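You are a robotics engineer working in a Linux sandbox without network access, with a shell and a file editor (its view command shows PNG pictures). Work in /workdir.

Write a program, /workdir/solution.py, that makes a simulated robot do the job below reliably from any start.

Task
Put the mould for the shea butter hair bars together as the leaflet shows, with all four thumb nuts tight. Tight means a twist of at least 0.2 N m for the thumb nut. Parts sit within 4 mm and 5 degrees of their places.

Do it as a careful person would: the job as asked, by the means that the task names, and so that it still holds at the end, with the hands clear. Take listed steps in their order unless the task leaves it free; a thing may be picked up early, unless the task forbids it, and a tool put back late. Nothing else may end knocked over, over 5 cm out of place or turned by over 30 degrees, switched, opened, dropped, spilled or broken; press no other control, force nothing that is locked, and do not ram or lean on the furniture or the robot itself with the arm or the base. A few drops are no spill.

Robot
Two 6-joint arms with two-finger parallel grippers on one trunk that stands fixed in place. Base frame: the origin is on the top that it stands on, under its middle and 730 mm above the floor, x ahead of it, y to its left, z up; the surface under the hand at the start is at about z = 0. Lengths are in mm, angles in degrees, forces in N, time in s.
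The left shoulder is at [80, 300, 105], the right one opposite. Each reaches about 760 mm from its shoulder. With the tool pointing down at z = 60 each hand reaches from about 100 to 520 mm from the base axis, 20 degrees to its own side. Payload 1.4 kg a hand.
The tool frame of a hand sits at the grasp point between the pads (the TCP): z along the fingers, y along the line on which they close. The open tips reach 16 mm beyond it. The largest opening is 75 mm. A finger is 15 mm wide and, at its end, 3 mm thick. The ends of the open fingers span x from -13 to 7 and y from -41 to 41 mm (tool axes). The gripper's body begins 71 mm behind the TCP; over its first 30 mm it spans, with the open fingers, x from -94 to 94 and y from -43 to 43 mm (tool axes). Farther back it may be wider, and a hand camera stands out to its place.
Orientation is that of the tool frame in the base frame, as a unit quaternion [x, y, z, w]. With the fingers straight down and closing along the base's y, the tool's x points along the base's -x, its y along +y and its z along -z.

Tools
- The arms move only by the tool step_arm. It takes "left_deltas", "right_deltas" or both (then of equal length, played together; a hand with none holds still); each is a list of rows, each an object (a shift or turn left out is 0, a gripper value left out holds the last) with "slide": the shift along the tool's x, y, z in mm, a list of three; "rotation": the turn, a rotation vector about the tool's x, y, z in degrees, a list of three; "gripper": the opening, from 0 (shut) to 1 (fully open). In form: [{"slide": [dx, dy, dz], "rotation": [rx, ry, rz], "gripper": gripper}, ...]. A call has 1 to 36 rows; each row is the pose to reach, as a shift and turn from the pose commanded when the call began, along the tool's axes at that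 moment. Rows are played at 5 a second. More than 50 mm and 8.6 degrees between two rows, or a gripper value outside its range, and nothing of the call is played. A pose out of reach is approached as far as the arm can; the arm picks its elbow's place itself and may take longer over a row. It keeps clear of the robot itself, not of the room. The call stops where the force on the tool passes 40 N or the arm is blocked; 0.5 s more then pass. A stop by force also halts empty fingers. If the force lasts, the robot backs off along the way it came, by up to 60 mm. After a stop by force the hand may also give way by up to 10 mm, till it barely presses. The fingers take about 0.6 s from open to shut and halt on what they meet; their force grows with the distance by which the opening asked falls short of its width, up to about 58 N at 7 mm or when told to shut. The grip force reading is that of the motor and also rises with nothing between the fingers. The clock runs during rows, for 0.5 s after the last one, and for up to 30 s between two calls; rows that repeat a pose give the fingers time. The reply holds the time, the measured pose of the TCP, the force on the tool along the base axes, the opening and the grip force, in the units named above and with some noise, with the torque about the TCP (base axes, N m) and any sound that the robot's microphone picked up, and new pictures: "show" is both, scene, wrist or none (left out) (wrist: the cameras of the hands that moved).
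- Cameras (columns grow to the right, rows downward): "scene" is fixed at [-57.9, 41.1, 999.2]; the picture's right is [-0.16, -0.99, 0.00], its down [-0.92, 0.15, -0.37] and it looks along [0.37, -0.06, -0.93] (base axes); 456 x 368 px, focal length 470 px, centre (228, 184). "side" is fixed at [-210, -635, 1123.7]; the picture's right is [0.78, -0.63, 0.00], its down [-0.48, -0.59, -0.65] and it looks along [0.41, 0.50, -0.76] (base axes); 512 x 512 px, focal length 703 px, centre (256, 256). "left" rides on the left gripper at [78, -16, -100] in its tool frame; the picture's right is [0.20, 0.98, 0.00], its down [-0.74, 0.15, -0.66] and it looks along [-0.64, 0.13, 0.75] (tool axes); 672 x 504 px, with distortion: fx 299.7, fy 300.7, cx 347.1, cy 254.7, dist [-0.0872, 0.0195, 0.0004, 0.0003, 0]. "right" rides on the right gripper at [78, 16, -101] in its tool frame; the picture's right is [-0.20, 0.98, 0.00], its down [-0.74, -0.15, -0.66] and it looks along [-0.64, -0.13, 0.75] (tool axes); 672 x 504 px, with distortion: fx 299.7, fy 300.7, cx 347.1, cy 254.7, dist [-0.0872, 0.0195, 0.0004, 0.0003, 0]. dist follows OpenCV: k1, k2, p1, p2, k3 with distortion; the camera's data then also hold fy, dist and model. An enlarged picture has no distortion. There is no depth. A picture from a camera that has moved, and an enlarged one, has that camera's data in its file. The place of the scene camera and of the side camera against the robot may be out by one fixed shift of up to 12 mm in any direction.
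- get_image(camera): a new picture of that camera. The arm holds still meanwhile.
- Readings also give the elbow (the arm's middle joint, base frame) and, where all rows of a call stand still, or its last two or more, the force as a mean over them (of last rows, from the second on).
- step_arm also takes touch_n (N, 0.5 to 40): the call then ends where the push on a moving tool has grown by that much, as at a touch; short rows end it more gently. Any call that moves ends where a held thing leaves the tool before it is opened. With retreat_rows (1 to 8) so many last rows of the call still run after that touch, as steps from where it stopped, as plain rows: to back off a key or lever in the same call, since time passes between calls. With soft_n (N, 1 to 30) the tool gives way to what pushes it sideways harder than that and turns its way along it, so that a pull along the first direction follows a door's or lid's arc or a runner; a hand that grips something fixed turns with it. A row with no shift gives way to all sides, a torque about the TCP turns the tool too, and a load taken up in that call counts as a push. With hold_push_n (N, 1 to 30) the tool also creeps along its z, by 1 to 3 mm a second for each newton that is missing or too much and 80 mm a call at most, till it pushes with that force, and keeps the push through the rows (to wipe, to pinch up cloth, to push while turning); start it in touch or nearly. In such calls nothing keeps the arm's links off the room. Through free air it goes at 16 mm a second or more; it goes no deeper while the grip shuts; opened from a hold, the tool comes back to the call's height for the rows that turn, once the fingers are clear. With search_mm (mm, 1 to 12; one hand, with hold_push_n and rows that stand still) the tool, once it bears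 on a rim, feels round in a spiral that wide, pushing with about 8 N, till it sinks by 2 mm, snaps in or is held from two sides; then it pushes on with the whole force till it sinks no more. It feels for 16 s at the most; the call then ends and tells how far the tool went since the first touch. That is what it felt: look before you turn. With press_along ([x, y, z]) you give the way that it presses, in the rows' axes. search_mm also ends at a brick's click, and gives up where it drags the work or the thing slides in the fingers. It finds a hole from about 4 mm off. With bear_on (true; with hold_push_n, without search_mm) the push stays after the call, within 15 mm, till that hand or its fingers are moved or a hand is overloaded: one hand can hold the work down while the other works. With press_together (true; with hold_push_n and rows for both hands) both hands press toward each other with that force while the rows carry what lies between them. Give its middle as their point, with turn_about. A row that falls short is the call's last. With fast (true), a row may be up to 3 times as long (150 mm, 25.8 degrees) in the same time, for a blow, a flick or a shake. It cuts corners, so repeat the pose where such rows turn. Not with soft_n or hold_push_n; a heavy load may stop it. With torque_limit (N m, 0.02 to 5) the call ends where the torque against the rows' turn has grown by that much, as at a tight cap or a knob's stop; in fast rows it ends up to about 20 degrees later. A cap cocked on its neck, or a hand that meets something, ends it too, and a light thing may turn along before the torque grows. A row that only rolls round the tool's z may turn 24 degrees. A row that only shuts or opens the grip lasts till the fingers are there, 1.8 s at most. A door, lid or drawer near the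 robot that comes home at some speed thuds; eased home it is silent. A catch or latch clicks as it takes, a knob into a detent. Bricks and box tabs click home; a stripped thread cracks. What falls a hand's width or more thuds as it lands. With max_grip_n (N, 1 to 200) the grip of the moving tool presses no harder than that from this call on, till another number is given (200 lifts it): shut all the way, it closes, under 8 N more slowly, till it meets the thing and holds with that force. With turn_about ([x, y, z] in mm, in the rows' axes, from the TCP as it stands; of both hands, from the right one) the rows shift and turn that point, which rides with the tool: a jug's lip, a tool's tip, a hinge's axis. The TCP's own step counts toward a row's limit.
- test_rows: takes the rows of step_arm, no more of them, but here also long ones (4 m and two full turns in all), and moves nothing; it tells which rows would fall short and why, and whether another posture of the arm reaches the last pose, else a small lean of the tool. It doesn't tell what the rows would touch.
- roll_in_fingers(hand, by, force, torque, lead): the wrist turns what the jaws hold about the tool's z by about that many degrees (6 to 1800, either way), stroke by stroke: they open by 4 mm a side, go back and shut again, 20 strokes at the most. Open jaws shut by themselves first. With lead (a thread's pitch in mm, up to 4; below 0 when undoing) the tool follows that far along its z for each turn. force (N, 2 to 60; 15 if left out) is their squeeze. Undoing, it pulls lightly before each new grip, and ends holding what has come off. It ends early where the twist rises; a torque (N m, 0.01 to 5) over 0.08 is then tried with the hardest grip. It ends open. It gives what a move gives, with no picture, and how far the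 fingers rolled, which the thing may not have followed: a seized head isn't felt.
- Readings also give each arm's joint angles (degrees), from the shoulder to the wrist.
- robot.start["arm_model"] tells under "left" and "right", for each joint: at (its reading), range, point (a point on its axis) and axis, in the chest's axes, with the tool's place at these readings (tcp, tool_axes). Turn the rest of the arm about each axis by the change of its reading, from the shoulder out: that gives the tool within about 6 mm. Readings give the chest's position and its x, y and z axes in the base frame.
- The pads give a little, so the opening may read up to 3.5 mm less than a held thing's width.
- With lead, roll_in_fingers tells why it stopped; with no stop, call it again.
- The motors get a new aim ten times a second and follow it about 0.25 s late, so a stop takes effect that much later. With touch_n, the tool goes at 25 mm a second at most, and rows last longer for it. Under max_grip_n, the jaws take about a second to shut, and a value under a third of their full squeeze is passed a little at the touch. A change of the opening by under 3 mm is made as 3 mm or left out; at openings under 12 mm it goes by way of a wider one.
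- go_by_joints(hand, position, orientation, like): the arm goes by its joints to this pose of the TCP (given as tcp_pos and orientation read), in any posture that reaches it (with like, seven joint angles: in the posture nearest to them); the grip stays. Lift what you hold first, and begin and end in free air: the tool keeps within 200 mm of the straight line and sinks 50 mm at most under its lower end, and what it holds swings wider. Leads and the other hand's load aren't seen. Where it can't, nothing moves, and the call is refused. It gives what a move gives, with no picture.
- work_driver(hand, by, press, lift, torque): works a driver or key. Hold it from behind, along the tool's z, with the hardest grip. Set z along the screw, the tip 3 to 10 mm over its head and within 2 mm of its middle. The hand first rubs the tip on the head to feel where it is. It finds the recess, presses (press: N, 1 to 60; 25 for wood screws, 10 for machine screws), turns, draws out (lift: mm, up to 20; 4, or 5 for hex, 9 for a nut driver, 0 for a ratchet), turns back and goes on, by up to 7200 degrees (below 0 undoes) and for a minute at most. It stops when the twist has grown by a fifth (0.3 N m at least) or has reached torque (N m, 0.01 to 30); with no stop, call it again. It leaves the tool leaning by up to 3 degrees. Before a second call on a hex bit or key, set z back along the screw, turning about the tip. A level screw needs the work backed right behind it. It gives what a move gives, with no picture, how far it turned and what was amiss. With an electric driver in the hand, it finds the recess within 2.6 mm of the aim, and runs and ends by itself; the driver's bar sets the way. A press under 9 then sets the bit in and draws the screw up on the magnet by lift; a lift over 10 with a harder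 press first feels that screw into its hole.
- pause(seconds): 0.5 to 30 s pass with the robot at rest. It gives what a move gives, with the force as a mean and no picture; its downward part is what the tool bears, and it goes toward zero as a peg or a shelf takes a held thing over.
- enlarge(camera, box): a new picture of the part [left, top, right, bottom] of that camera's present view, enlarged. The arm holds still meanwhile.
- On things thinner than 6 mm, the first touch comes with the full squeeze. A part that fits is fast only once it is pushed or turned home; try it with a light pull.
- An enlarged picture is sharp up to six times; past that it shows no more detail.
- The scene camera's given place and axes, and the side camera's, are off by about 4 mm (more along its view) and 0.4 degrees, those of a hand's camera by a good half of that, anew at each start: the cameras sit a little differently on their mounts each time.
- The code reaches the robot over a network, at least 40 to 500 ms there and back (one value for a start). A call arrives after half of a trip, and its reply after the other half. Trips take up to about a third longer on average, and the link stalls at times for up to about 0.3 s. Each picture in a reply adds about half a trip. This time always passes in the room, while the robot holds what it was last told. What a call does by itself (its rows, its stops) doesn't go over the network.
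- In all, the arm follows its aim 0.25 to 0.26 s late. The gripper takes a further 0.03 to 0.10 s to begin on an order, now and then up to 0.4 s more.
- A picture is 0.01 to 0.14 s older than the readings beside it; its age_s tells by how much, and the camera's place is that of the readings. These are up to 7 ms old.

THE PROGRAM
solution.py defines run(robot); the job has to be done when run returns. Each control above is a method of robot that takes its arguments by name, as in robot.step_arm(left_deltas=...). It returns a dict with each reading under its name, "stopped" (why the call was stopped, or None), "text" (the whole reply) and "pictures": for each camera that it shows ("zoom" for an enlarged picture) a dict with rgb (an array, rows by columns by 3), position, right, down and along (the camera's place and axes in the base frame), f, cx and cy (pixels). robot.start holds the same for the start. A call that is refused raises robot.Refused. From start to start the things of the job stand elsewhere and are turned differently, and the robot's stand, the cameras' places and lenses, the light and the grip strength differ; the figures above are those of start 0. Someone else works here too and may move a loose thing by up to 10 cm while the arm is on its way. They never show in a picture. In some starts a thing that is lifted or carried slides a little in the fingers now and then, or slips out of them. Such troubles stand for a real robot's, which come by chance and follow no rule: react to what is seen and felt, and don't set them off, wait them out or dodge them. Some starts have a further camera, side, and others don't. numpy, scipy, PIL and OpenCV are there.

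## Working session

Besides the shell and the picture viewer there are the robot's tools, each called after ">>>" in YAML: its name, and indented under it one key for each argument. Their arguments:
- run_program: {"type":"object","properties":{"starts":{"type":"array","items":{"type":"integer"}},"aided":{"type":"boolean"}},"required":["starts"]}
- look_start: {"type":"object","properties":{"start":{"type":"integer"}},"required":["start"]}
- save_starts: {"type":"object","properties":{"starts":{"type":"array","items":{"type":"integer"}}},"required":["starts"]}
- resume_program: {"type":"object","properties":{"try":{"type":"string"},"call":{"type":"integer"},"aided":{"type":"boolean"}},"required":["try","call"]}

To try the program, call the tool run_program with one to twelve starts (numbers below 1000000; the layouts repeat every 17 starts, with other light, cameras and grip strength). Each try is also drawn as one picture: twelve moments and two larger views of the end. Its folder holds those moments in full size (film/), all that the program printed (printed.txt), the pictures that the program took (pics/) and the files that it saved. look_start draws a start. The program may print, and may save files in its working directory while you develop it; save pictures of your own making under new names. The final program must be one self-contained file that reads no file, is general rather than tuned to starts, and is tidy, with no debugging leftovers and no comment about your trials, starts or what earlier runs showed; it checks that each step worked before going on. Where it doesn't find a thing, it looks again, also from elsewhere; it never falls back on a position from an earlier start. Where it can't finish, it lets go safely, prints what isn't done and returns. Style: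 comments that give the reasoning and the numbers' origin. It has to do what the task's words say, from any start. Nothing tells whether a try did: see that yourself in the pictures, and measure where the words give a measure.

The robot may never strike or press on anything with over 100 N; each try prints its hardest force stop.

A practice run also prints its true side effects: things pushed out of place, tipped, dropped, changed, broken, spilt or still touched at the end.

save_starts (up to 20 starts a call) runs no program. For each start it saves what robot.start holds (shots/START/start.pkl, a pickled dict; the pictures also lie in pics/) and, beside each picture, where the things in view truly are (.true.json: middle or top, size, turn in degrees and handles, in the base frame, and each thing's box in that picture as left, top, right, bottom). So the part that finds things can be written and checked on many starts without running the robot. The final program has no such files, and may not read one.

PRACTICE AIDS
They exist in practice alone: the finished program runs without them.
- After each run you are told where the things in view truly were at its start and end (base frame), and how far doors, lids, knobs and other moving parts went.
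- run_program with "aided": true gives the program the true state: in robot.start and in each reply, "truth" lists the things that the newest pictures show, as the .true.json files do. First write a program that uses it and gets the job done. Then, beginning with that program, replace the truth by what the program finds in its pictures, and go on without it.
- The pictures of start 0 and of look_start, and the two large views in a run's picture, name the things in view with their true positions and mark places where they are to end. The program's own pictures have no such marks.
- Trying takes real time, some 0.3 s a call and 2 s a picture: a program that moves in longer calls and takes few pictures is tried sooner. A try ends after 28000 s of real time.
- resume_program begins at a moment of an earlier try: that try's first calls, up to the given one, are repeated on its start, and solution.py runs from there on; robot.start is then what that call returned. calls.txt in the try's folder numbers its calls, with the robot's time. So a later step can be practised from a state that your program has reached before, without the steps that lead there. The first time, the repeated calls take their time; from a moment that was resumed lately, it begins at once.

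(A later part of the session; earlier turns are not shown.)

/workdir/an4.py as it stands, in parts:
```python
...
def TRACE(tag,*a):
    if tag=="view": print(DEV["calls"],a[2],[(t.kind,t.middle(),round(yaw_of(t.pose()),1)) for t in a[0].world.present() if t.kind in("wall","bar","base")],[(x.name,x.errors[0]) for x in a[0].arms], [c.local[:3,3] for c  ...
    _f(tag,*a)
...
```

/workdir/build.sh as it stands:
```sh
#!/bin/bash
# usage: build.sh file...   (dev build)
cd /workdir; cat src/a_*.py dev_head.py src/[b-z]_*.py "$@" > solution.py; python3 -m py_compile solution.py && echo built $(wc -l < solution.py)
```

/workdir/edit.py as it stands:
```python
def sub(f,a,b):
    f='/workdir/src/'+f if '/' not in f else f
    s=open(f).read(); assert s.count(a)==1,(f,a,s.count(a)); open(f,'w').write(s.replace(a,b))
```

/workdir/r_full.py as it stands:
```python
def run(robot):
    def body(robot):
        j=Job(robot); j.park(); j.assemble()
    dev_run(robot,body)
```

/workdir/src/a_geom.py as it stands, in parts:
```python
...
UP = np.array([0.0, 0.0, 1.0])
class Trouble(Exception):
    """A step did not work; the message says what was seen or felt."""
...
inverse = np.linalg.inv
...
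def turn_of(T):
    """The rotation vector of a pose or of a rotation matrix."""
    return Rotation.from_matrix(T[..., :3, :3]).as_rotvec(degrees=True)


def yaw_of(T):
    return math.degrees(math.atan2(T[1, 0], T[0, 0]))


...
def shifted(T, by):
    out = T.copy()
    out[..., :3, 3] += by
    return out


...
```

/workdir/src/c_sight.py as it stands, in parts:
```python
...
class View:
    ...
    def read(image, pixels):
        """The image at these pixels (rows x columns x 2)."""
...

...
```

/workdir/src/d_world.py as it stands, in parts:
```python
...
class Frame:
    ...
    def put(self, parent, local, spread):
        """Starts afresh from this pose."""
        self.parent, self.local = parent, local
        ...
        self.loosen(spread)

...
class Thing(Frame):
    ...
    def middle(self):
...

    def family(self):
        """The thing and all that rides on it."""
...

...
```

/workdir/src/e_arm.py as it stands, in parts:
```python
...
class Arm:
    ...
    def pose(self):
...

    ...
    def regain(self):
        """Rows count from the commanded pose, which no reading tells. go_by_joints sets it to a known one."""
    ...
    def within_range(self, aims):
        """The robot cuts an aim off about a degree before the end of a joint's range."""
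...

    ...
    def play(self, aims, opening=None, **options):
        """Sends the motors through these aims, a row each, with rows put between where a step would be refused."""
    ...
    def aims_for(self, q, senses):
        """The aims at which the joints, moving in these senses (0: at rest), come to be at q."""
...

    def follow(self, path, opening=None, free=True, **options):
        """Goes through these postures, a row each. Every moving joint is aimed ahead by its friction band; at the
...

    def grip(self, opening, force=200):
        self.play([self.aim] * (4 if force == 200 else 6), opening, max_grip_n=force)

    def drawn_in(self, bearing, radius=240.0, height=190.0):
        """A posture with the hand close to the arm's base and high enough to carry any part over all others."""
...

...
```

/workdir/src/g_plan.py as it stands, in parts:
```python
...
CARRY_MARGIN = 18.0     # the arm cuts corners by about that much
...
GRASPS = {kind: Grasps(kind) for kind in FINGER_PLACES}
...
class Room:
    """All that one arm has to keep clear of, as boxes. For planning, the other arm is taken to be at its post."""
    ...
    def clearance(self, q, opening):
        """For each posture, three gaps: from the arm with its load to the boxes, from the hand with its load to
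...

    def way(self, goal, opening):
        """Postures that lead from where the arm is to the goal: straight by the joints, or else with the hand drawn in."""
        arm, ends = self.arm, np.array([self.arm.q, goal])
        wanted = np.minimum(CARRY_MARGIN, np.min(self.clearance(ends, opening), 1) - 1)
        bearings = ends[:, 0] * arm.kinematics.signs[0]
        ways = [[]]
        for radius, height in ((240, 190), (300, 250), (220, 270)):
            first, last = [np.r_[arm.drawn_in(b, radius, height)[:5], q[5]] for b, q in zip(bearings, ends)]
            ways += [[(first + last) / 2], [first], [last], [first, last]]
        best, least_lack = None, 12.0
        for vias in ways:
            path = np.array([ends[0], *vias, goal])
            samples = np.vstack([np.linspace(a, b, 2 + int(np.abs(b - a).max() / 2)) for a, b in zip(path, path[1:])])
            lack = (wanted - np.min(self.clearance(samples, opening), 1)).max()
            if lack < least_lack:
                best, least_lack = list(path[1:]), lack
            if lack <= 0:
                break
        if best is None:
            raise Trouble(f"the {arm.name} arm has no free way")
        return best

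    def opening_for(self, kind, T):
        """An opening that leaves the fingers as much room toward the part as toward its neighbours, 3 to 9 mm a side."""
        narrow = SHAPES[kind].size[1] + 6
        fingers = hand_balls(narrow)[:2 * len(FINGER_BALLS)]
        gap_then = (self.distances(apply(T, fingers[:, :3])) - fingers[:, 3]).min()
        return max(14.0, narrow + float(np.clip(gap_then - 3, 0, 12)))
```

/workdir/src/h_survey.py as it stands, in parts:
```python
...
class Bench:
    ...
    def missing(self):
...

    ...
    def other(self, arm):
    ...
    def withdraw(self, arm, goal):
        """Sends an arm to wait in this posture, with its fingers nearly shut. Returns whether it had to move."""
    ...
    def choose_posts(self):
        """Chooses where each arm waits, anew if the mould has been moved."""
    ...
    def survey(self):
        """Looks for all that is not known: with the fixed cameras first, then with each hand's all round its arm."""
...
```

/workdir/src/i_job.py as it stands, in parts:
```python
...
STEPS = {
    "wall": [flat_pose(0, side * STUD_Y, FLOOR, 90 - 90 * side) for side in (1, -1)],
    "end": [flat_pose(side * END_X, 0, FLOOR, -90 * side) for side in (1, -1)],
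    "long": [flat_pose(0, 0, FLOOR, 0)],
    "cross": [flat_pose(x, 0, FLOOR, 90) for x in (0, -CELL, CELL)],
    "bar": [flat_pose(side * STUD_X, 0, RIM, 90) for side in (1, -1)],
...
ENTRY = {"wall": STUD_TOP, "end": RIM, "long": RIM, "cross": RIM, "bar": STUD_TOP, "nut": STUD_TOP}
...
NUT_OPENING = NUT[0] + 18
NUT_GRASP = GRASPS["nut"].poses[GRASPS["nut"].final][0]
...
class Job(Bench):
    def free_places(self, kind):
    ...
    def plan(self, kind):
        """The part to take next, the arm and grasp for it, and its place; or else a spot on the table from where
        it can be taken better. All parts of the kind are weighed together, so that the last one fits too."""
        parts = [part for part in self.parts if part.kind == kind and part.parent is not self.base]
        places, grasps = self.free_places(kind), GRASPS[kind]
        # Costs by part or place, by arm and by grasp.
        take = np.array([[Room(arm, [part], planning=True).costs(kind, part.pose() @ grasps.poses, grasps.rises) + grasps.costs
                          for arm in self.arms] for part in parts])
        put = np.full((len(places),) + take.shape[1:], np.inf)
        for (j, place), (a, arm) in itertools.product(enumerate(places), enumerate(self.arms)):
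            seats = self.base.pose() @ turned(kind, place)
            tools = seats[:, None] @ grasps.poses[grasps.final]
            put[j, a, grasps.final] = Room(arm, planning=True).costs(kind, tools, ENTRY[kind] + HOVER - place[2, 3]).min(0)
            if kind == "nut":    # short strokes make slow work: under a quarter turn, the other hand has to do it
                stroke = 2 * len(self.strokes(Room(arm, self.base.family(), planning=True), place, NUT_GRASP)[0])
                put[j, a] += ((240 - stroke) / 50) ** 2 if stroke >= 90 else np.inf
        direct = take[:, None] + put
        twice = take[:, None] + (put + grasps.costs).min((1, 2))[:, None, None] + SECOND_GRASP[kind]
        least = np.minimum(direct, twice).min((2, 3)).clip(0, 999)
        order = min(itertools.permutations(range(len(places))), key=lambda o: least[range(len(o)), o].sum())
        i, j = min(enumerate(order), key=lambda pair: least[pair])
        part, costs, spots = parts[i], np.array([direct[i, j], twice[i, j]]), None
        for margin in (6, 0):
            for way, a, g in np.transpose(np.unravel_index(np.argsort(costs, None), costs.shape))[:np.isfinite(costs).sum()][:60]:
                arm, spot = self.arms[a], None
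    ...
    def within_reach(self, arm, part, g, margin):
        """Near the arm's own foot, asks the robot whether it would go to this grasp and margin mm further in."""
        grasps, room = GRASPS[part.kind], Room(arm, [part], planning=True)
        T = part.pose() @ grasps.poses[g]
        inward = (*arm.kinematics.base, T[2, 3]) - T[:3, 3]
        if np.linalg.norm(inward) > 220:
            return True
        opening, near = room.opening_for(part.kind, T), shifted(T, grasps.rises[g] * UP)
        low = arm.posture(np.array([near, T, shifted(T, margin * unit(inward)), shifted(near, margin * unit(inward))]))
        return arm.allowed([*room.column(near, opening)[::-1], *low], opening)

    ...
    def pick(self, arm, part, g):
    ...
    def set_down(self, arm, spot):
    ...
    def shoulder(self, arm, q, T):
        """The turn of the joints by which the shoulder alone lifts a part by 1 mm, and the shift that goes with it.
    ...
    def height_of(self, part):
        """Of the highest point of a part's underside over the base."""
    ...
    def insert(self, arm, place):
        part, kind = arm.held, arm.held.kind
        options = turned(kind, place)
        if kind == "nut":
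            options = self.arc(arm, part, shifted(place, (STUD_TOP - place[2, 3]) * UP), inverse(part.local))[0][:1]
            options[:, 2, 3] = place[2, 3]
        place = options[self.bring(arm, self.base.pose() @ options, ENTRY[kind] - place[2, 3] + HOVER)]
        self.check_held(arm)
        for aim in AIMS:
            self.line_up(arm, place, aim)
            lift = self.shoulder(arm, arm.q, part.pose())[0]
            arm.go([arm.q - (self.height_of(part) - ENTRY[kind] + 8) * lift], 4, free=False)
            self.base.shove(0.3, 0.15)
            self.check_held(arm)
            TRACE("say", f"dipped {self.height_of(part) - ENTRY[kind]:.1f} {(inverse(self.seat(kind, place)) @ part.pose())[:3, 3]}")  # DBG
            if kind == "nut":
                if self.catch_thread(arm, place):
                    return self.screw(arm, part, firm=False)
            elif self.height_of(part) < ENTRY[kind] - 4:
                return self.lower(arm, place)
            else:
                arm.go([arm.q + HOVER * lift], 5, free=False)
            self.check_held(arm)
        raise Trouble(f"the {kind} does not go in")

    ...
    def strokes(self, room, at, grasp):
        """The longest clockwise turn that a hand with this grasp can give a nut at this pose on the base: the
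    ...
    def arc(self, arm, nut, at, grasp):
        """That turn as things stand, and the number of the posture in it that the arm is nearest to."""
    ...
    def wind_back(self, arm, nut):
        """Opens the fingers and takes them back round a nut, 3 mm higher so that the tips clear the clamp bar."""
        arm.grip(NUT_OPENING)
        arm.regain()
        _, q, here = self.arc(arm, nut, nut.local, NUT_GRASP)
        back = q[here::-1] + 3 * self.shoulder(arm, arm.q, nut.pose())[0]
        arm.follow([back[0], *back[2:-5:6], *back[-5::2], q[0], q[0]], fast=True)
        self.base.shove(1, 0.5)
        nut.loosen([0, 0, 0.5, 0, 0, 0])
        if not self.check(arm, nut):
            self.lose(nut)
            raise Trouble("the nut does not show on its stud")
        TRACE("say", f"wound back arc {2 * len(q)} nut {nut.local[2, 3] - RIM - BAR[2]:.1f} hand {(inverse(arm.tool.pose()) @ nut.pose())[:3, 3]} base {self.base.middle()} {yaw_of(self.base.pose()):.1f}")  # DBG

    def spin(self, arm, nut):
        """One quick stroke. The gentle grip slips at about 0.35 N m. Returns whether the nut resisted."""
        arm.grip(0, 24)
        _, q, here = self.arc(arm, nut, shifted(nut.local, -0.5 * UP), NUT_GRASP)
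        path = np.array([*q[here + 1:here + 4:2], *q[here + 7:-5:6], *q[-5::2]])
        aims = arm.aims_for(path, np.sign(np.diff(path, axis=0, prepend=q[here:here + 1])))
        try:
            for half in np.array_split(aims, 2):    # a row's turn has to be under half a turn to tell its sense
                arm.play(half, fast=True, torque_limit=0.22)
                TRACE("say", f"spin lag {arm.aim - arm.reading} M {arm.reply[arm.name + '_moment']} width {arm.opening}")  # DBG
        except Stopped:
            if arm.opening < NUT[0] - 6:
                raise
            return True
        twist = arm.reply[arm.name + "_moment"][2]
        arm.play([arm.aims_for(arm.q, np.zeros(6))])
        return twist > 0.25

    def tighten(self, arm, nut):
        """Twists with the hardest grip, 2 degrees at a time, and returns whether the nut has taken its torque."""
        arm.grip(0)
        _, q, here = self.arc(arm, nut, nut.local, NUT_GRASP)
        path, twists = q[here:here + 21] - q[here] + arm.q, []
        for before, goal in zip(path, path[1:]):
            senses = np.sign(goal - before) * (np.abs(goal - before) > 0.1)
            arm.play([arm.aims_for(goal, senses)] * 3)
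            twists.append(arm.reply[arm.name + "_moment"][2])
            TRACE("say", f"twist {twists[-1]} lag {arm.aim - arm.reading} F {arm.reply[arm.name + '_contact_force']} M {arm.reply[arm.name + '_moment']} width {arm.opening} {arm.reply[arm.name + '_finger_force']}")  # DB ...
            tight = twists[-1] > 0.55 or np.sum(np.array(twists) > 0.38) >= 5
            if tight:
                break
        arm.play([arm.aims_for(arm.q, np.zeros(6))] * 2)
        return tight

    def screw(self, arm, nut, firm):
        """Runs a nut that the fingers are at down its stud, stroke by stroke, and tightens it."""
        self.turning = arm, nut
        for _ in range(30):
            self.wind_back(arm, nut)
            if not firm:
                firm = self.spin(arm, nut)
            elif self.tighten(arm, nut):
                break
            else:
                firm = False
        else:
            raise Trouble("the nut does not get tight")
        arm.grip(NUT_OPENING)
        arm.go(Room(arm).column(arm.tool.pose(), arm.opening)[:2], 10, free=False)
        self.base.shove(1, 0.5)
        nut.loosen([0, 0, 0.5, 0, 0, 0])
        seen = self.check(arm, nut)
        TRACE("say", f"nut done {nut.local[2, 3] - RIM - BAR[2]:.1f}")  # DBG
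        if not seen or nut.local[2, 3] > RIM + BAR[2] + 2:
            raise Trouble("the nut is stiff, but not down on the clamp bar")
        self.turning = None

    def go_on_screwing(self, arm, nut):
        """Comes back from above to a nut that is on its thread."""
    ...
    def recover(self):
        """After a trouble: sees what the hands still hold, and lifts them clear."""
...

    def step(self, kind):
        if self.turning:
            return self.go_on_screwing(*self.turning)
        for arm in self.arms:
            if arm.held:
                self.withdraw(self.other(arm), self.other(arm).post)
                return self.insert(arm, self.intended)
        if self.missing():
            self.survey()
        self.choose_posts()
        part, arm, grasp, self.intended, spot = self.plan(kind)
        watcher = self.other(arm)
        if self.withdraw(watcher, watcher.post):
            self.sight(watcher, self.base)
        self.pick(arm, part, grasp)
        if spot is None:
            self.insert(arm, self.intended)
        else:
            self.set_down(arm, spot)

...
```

```bash
cd /workdir; python3 - <<'E'
from edit import sub
s=open('src/g_plan.py').read()
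a=s.index('    def way(self'); b=s.index('    def opening_for')
s=s[:a]+'''    def way(self, goal, opening):
        """Postures that lead from where the arm is to the goal: straight by the joints, or else with the base's turn
        made first or last, or with the hand drawn in. If none of these is free, the best one is bent until it is."""
        arm, ends = self.arm, np.array([self.arm.q, goal])
        wanted = np.minimum(CARRY_MARGIN, np.min(self.clearance(ends, opening), 1) - 1)

        def lack(vias):
            path = np.array([ends[0], *vias, goal])
            samples = np.vstack([np.linspace(a, b, 2 + int(np.abs(b - a).max() / 2)) for a, b in zip(path, path[1:])])
            return (wanted - np.min(self.clearance(samples, opening), 1)).max()

        ways = [[], [np.r_[goal[0], arm.q[1:]]], [np.r_[arm.q[0], goal[1:]]]]
        for place in ((240, 190), (300, 250), (220, 270)):
            first, last = [np.r_[arm.drawn_in(q[0] * arm.kinematics.signs[0], *place)[:5], q[5]] for q in ends]
            ways += [[(first + last) / 2], [first], [last], [first, last]]
        best, least = None, np.inf
        for attempt in range(len(ways) + 200):
            if attempt < len(ways):
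                vias = ways[attempt]
            else:
                vias = np.array([*best, *np.linspace(*ends, 4)[1:3]][:2] if not len(best) else [best[0], best[-1]])
                vias = arm.within_range(vias + arm.world.random.normal(size=(2, 6)) * arm.world.random.uniform(2, 14))
            lacking = lack(vias)
            if lacking < least:
                best, least = vias, lacking
            if least <= 0:
                break
        if least > 12:
            raise Trouble(f"the {arm.name} arm has no free way")
        return [*best, goal]

'''+s[b:]
s=s.replace("vias = np.array([*best, *np.linspace(*ends, 4)[1:3]][:2] if not len(best) else [best[0], best[-1]])","vias = np.array([best[0], best[-1]]) if len(best) else np.linspace(*ends, 4)[1:3]")
open('src/g_plan.py','w').write(s)
E
./build.sh r_full.py; export OMP_NUM_THREADS=1 OPENBLAS_NUM_THREADS=1; (python3 t19.py 0 0 14 1 2 4 7 9 10 > a.txt 2>&1; python3 t19.py 1 0 1 2 3 4 5 6 7 8 >> a.txt 2>&1 &  python3 t19.py 1 9 10 11 12 13 14 15 16 > b.txt 2>&1; wait); cat a.txt b.txt | cut -c1-260
```

```text
built 2170
0 4s 232MB wL:1.3/10 wL:3.1/20 eR:0.7 eR:3.1/10 lR:2.0 cR:2.7/10 cR:2.8/10 cR:3.2/10 bL:3.3 bR:3.3 nL:2.8(244) nR:3.8(240) nL:4.1(240) nL>:8.7 nR:3.0(244)
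14 4s 277MB wL:0.5 wL:1.4/10 eR:1.5/10 eR>:14.5 eL:0.6 lR:2.8/10 cR:3.2/10 cR:4.1/20 cR:5.4/-30 bL:3.0/-10 bL:4.0 nL:2.8(242) nL:3.6(248) nL:4.2(240) nR:11.9(106)
1 3s 296MB wL:1.2 wL:3.8/20 eR:3.4/20 eL:4.2/30 lL:5.4/30 cL:3.0/10 cL:3.2/10 cL:3.3/10 bL:2.8 bL:3.1 nL:2.8(244) nL:3.6(242) nL:4.2(252) nL:4.3(240)
2 4s 324MB wL:0.7 wL:7.7/30 eL:0.4 eL>:14.4 eL:0.5 lL:1.2 cL:2.2/10 cL:2.2/10 cL:2.3/10 bL:3.0 bL:4.8 nL:3.9(252) nL:5.5(244) nL:5.9(246) nL>:15.3/30 nL:3.3(242)
4 3s 353MB wL:0.7/-10 wL:1.4 eR:3.4/20 eL:4.5/30 lL:5.2/30 cL:4.4/20 cR:5.2/-20 cL:5.5/30 bL:3.0 bL:10.2/10 nL:2.7(252) nL:3.1(240) nL:3.2(242) nL:5.3(244)
['<module>', 'plan']
7 3s 384MB wL:2.3/10 wL:3.8/20 eR:0.5 eR:1.6/10 lR:1.8 cR:2.5/10 cR:2.5/10 cR:2.8/10 bL:4.8/10 bL:7.6/-30 nR:2.6(246) nL:4.3(240) nR:4.5(242) !!!nut: no hand can bring the nut to its place
9 3s 384MB wL:0.1 wL:2.5/-10 eL:2.1/10 eR>:15.4 eL:0.5 lL:2.7/10 cL:2.7/10 cL:3.3/20 cL:3.4/20 bL:3.6 bL:4.4 nL:2.6(248) nL:3.1(242) nL:3.5(242) nL:3.8(248)
10 4s 384MB wL:1.4/10 wL:2.7/20 eR:0.5 eR:2.2/10 lR:1.6 cR:2.6/10 cR:3.2/10 cR:7.7/-30 bL:4.4 bL:5.8/-30 nL:3.2(244) nL:3.2(240) nR:3.9(244) nL>:9.0 nR:3.4(240)
0 4s 231MB wL:1.4/10 wL:2.8/20 eR:1.4 eR:3.2/10 lR:2.7 cR:2.8/10 cR:2.9/10 cR:3.5/10 bL:3.2 bR:3.2 nL:3.2(240) nL:4.1(244) nR:4.3(240) nL>:8.6 nR:3.0(244)
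1 3s 277MB wL:1.1 wL:2.1/10 eR:3.6/20 eL:4.7/30 lL:6.1/30 cL:3.1/10 cL:3.3/10 cL:7.4/40 bL:3.1/-10 bL:3.1 nL:2.6(252) nL:2.8(242) nL:3.5(244) nL:4.4(240)
2 4s 295MB wL:0.7 wL:5.4/20 eL:0.6 eL>:14.4 eL:0.3 lL:1.3 cL:2.3/10 cL:2.3/10 cL:2.7/20 bL:2.8 bL:10.5/40 nL:4.6(252) nL:4.7(242) nL:5.4(244) nL>:13.5/-30 nL:3.0(246)
3 4s 324MB wR:5.2/20 wL>:9.6/-20 wR:1.2 eR:0.3 eR:0.9 lR:1.3 cR:2.3/10 cR:2.6/10 cR:3.9/10 bR:3.2 bR:7.1/10 nL:3.3(240) nR:3.9(242) nR:4.9(248) nR:13.3(100)
4 3s 352MB wL:0.8 wL:1.0 eL:1.8/10 eR:3.3/20 lL:3.1/20 cL:3.5/10 cL:3.6/10 cL:3.7/10 bL:2.9 bL:5.3/10 nL:2.7(244) nL:2.7(252) nL:2.8(242) nL:3.1(240)
5 3s 352MB wL:1.6/10 wL:2.0/10 eR:2.5/10 eR:3.2/-10 lR:1.8 cR:2.6/10 cR:2.8/10 cR:3.1/10 bL:3.1 bR:4.9/10 nL:3.1(240) nL:3.2(244) nR:4.6(246) nL>:11.8/-10 nR:3.4(240)
6 4s 352MB wL:3.0/10 wR:4.8/10 eR:0.6 eR:2.8/20 lR:1.7 cR:2.6/10 cR:2.8/10 cR:5.5/-30 bL:4.3 bL:5.7/20 nL:2.7(242) nL:3.2(240) nL>:8.7 nR:4.6(244) nL>:9.0 nR:3.2(240)
['<module>', 'plan']
7 4s 352MB wL:2.1/10 wL:3.6/20 eR:0.6 eR:1.7/10 lR:1.8 cR:2.5/10 cR:2.6/10 cR:2.9/10 bL:6.9/-30 bL:8.1/20 nL:3.0(240) nR:3.1(242) nL>:11.1/-10 nR:3.0(246) !!!nut: no hand can bring the nut to its place
8 4s 369MB wL:4.0/20 wL:6.1/30 eR:0.3 eR:0.8 lR:1.3 cR:2.4/10 cR:2.6/10 cR:4.2 bR:3.9 bL:4.1/10 nR:3.2(242) nL:3.8(240) nR>:9.1/-10 nL>:10.4 nR:2.8(248) nR:11.6(102)
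9 4s 231MB wL:0.1 wL:2.9/10 eL:3.6/20 eR>:15.9/-10 eL:0.5 lL:4.5/20 cL:4.9/30 cL:5.1/30 cL:5.4/30 bL:3.5 bL:5.0/10 nL:2.6(248) nL:3.0(248) nL:3.4(242) nL:4.1(242)
10 4s 277MB wL:1.4/10 wL:2.7/20 eR:0.5 eR:2.2/10 lR:1.5 cR:2.6/10 cR:3.6/10 cR:7.1/-30 bL:4.5 bL:5.2/-20 nL:2.8(244) nL:4.1(240) nR:5.2(240) nL>:8.6 nR:3.0(244)
11 4s 295MB wL:0.7 wL:5.4/10 eR:1.1 eR:5.2/-10 lR:2.7/10 cR:3.0/10 cR:3.2/10 cR:4.2/20 bL:3.0 bL:4.2/10 nL:2.7(246) nL:3.2(242) nL:3.5(238) nL>:9.4 nR:3.9(240)
12 4s 295MB wL:0.6 wL:1.1 eL:2.6/20 eR:3.6/20 lL:3.5/20 cL:3.5/10 cL:3.7/10 cL:4.0/20 bL:2.9/-10 bL:3.4 nL:2.7(244) nL:2.9(244) nL:3.2(240) nL:5.4(252)
13 4s 314MB wL:0.9 wL:1.4 eL:0.5 eL>:14.6 eL:0.2 lL:1.1 cL:2.6/10 cL:2.7/10 cL:3.6 bL:3.0 bL:3.0 nL:3.1(250) nL:3.5(242) nL:4.9(242) nL>:10.3/-40 nL:2.7(248)
14 4s 334MB wL:0.4 wL:1.9/10 eR:1.7/10 eR>:14.7 eL:0.6 lR:3.1/10 cR:3.4/10 cR:4.2/20 cR:6.0/30 bL:3.0/-10 bL:7.9/-30 nL:2.6(248) nL:3.8(242) nL:4.4(240) nR:12.0(106)
15 3s 362MB wL:1.9/10 wR:2.5/10 eR:0.8 eR:4.5/-10 lR:2.3/10 cR:2.8/10 cR:3.1/10 cR:4.0/20 bL:3.1 bL:4.4/10 nL:3.0(240) nR:3.9(238) nL:4.5(246) nR:4.8(244)
16 3s 391MB wL:0.8 wL:1.3 eL:0.8 eL>:14.9 eL:0.3 lL:1.5 cL:2.8/10 cL:2.8/10 cL:2.9/10 bL:3.1/-10 bL:3.2 nL:2.5(248) nL:3.3(242) nL:3.1(248) nL:10.5(242)
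```

```bash
cd /workdir; python3 - <<'E'
from edit import sub
sub('i_job.py','''            if kind == "nut":    # short strokes make slow work: under a quarter turn, the other hand has to do it
                stroke = 2 * len(self.strokes(Room(arm, self.base.family(), planning=True), place, NUT_GRASP)[0])
                put[j, a] += ((240 - stroke) / 50) ** 2 if stroke >= 90 else np.inf
''','''            if kind == "nut":    # the wrist rolls by 240 degrees at most; shorter strokes make slow work
                stroke = 2 * len(self.strokes(Room(arm, self.base.family(), planning=True), place, NUT_GRASP)[0])
                put[j, a] += ((240 - stroke) / 50) ** 2 if stroke >= 50 else np.inf
''')
sub('i_job.py','''grasps.rises) + grasps.costs
                          for arm in self.arms] for part in parts])''','''grasps.rises) + grasps.costs
                          + self.shunned.get((part, arm), 0) for arm in self.arms] for part in parts])''')
sub('i_job.py','''        opening, near = room.opening_for(part.kind, T), shifted(T, grasps.rises[g] * UP)
''','''        self.withdraw(self.other(arm), self.other(arm).post)
        opening, near = room.opening_for(part.kind, T), shifted(T, grasps.rises[g] * UP)
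''')
sub('i_job.py','''elif self.height_of(part) < ENTRY[kind] - 4:''','''elif self.height_of(part) < ENTRY[kind] - 2.8:    # one that has met the rim is seen within 1 mm of it''')
sub('i_job.py','''        arm.grip(NUT_OPENING)
        arm.regain()
        _, q, here = self.arc(arm, nut, nut.local, NUT_GRASP)
        back = q[here::-1] + 3 * self.shoulder(arm, arm.q, nut.pose())[0]
        arm.follow([back[0], *back[2:-5:6], *back[-5::2], q[0], q[0]], fast=True)
''','''        arm.grip(NUT_OPENING, relax=True)
        arm.regain()
        _, q, here = self.arc(arm, nut, nut.local, NUT_GRASP)
        back = q[here::-1] + 3 * self.shoulder(arm, arm.q, nut.pose())[0]
        arm.follow([back[0], *back[3:-5:8], *back[-5::2], q[0], q[0]], fast=True)
''')
sub('i_job.py','''            raise Trouble("the nut does not show on its stud")
''','''            raise Trouble("the nut does not show on its stud")
''')
sub('i_job.py','''base {self.base.middle()} {yaw_of(self.base.pose()):.1f}")  # DBG
''','''base {self.base.middle()} {yaw_of(self.base.pose()):.1f}")  # DBG
        return 2 * len(q)
''')
sub('i_job.py','''        """Opens the fingers and takes them back round a nut, 3 mm higher so that the tips clear the clamp bar."""''',
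'''        """Opens the fingers and takes them back round a nut, 3 mm higher so that the tips clear the clamp bar.
        Returns how many degrees the next stroke has."""''')
sub('i_job.py','''The gentle grip slips at about 0.35 N m. Returns whether the nut resisted."""
        arm.grip(0, 24)''','''The call ends at 0.22 N m, though up to 20 degrees late; a grip of 40 N slips at
        about 0.55 N m and so spares the thread. Returns whether the nut resisted."""
        arm.grip(0, 40)''')
sub('i_job.py','''        twist = arm.reply[arm.name + "_moment"][2]
        arm.play([arm.aims_for(arm.q, np.zeros(6))])
        return twist > 0.25
''','''        return arm.reply[arm.name + "_moment"][2] > 0.25
''')
sub('i_job.py','''            tight = twists[-1] > 0.55 or np.sum(np.array(twists) > 0.38) >= 5
            if tight:
                break
        arm.play([arm.aims_for(arm.q, np.zeros(6))] * 2)
        return tight
''','''            if twists[-1] > 0.55 or np.sum(np.array(twists) > 0.38) >= 5:
                return True
        return False
''')
sub('i_job.py','''        self.turning = arm, nut
        for _ in range(30):
            self.wind_back(arm, nut)
            if not firm:
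                firm = self.spin(arm, nut)
            elif self.tighten(arm, nut):
                break
            else:
                firm = False
        else:
            raise Trouble("the nut does not get tight")
        arm.grip(NUT_OPENING)
''','''        self.turning, turn = (arm, nut), 0
        while turn < 4300:    # twice the six turns that take a nut from the stud's tip to its seat
            turn += self.wind_back(arm, nut)
            if not firm:
                firm = self.spin(arm, nut)
            elif self.tighten(arm, nut):
                break
            else:
                firm = False
        else:
            raise Trouble("the nut does not get tight")
        arm.grip(NUT_OPENING, relax=True)
''')
sub('e_arm.py','''    def grip(self, opening, force=200):
        self.play([self.aim] * (4 if force == 200 else 6), opening, max_grip_n=force)
''','''    def grip(self, opening, force=200, relax=False):
        """Moves the fingers; a force of 200 is no limit. With relax, the arm first stops pushing on what it holds."""
        aim = self.aims_for(self.q, np.zeros(6)) if relax else self.aim
        self.play([aim] * (4 if force == 200 else 6), opening, max_grip_n=force)
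''')
s=open('src/i_job.py').read()
a=s.index('    def step(self, kind):')
s=s[:a]+'''    def shun(self, part, arm, g):
        """Makes a grasp that has failed, and those much like it, dearer."""
        poses = GRASPS[part.kind].poses
        alike = np.linalg.norm(turn_of(inverse(poses[g]) @ poses), axis=1) < 15
        self.shunned[part, arm] = self.shunned.get((part, arm), 0) + 3 * alike + 3 * (np.arange(len(poses)) == g)

    def step(self, kind):
        """Moves one part on: to its place, or to a spot from where it can be taken better."""
        if self.turning:
            return self.go_on_screwing(*self.turning)
        for arm in self.arms:
            if arm.held:    # it could not be put where it should: back with it, and a fresh start
                return self.set_down(arm, self.came_from)
        if self.missing():
            self.survey()
        self.choose_posts()
        part, arm, grasp, place, spot = self.plan(kind)
        watcher = self.other(arm)
        self.withdraw(watcher, watcher.post)
        try:
            self.pick(arm, part, grasp)
            if spot is not None:
                return self.set_down(arm, spot)
            self.insert(arm, place)
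        except Trouble:
            self.shun(part, arm, grasp)
            raise

    def assemble(self):
        for kind, places in STEPS.items():
            for _ in range(2 * len(places) + 8):    # two grasps for each part, and eight troubles
                if not self.free_places(kind) and not self.turning:
                    break
                TRACE("checkpoint", self, kind)  # DBG
                try:
                    self.step(kind)
                except Hopeless:
                    raise
                except Trouble as trouble:
                    print(f"{trouble}; trying again")
                    TRACE("say", f"TROUBLE {trouble}")  # DBG
                    self.recover()
            if self.free_places(kind) or self.turning:
                raise Hopeless(f"too many troubles with the {kind}")
'''
open('src/i_job.py','w').write(s)
E
grep -n "self.sight(watcher" src/*.py; grep -n "def set_down" -A 12 src/i_job.py
```

```text
src/h_survey.py:192:            self.sight(watcher, self.base)
196:    def set_down(self, arm, spot):
197-        part = arm.held
198-        self.bring(arm, [spot], 20)
199-        self.look(arm)
200-        self.descend(arm, shifted(spot, 12 * UP) @ inverse(part.local), arm.opening)
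201-        self.look(arm)
202-        arm.straight(shifted(spot, -1.5 * UP) @ inverse(part.local), 5, free=False)
203-        part.lie(flat_pose(*part.pose()[:2, 3], 0, yaw_of(part.pose())), 2, 2)
204-        self.let_go(arm)
205-        self.sight(arm, part)
206-
207-    def check_held(self, arm):
208-        if not self.check(arm, arm.held):
```

```bash
cd /workdir; nohup ./monitor.sh > mem.txt 2>&1 &
sleep 2; cat /workdir/mem.txt
```

```text
19:12:11 avail 3629 17 13 4 3 3 3 3 3 2 1 1 0 0 
```

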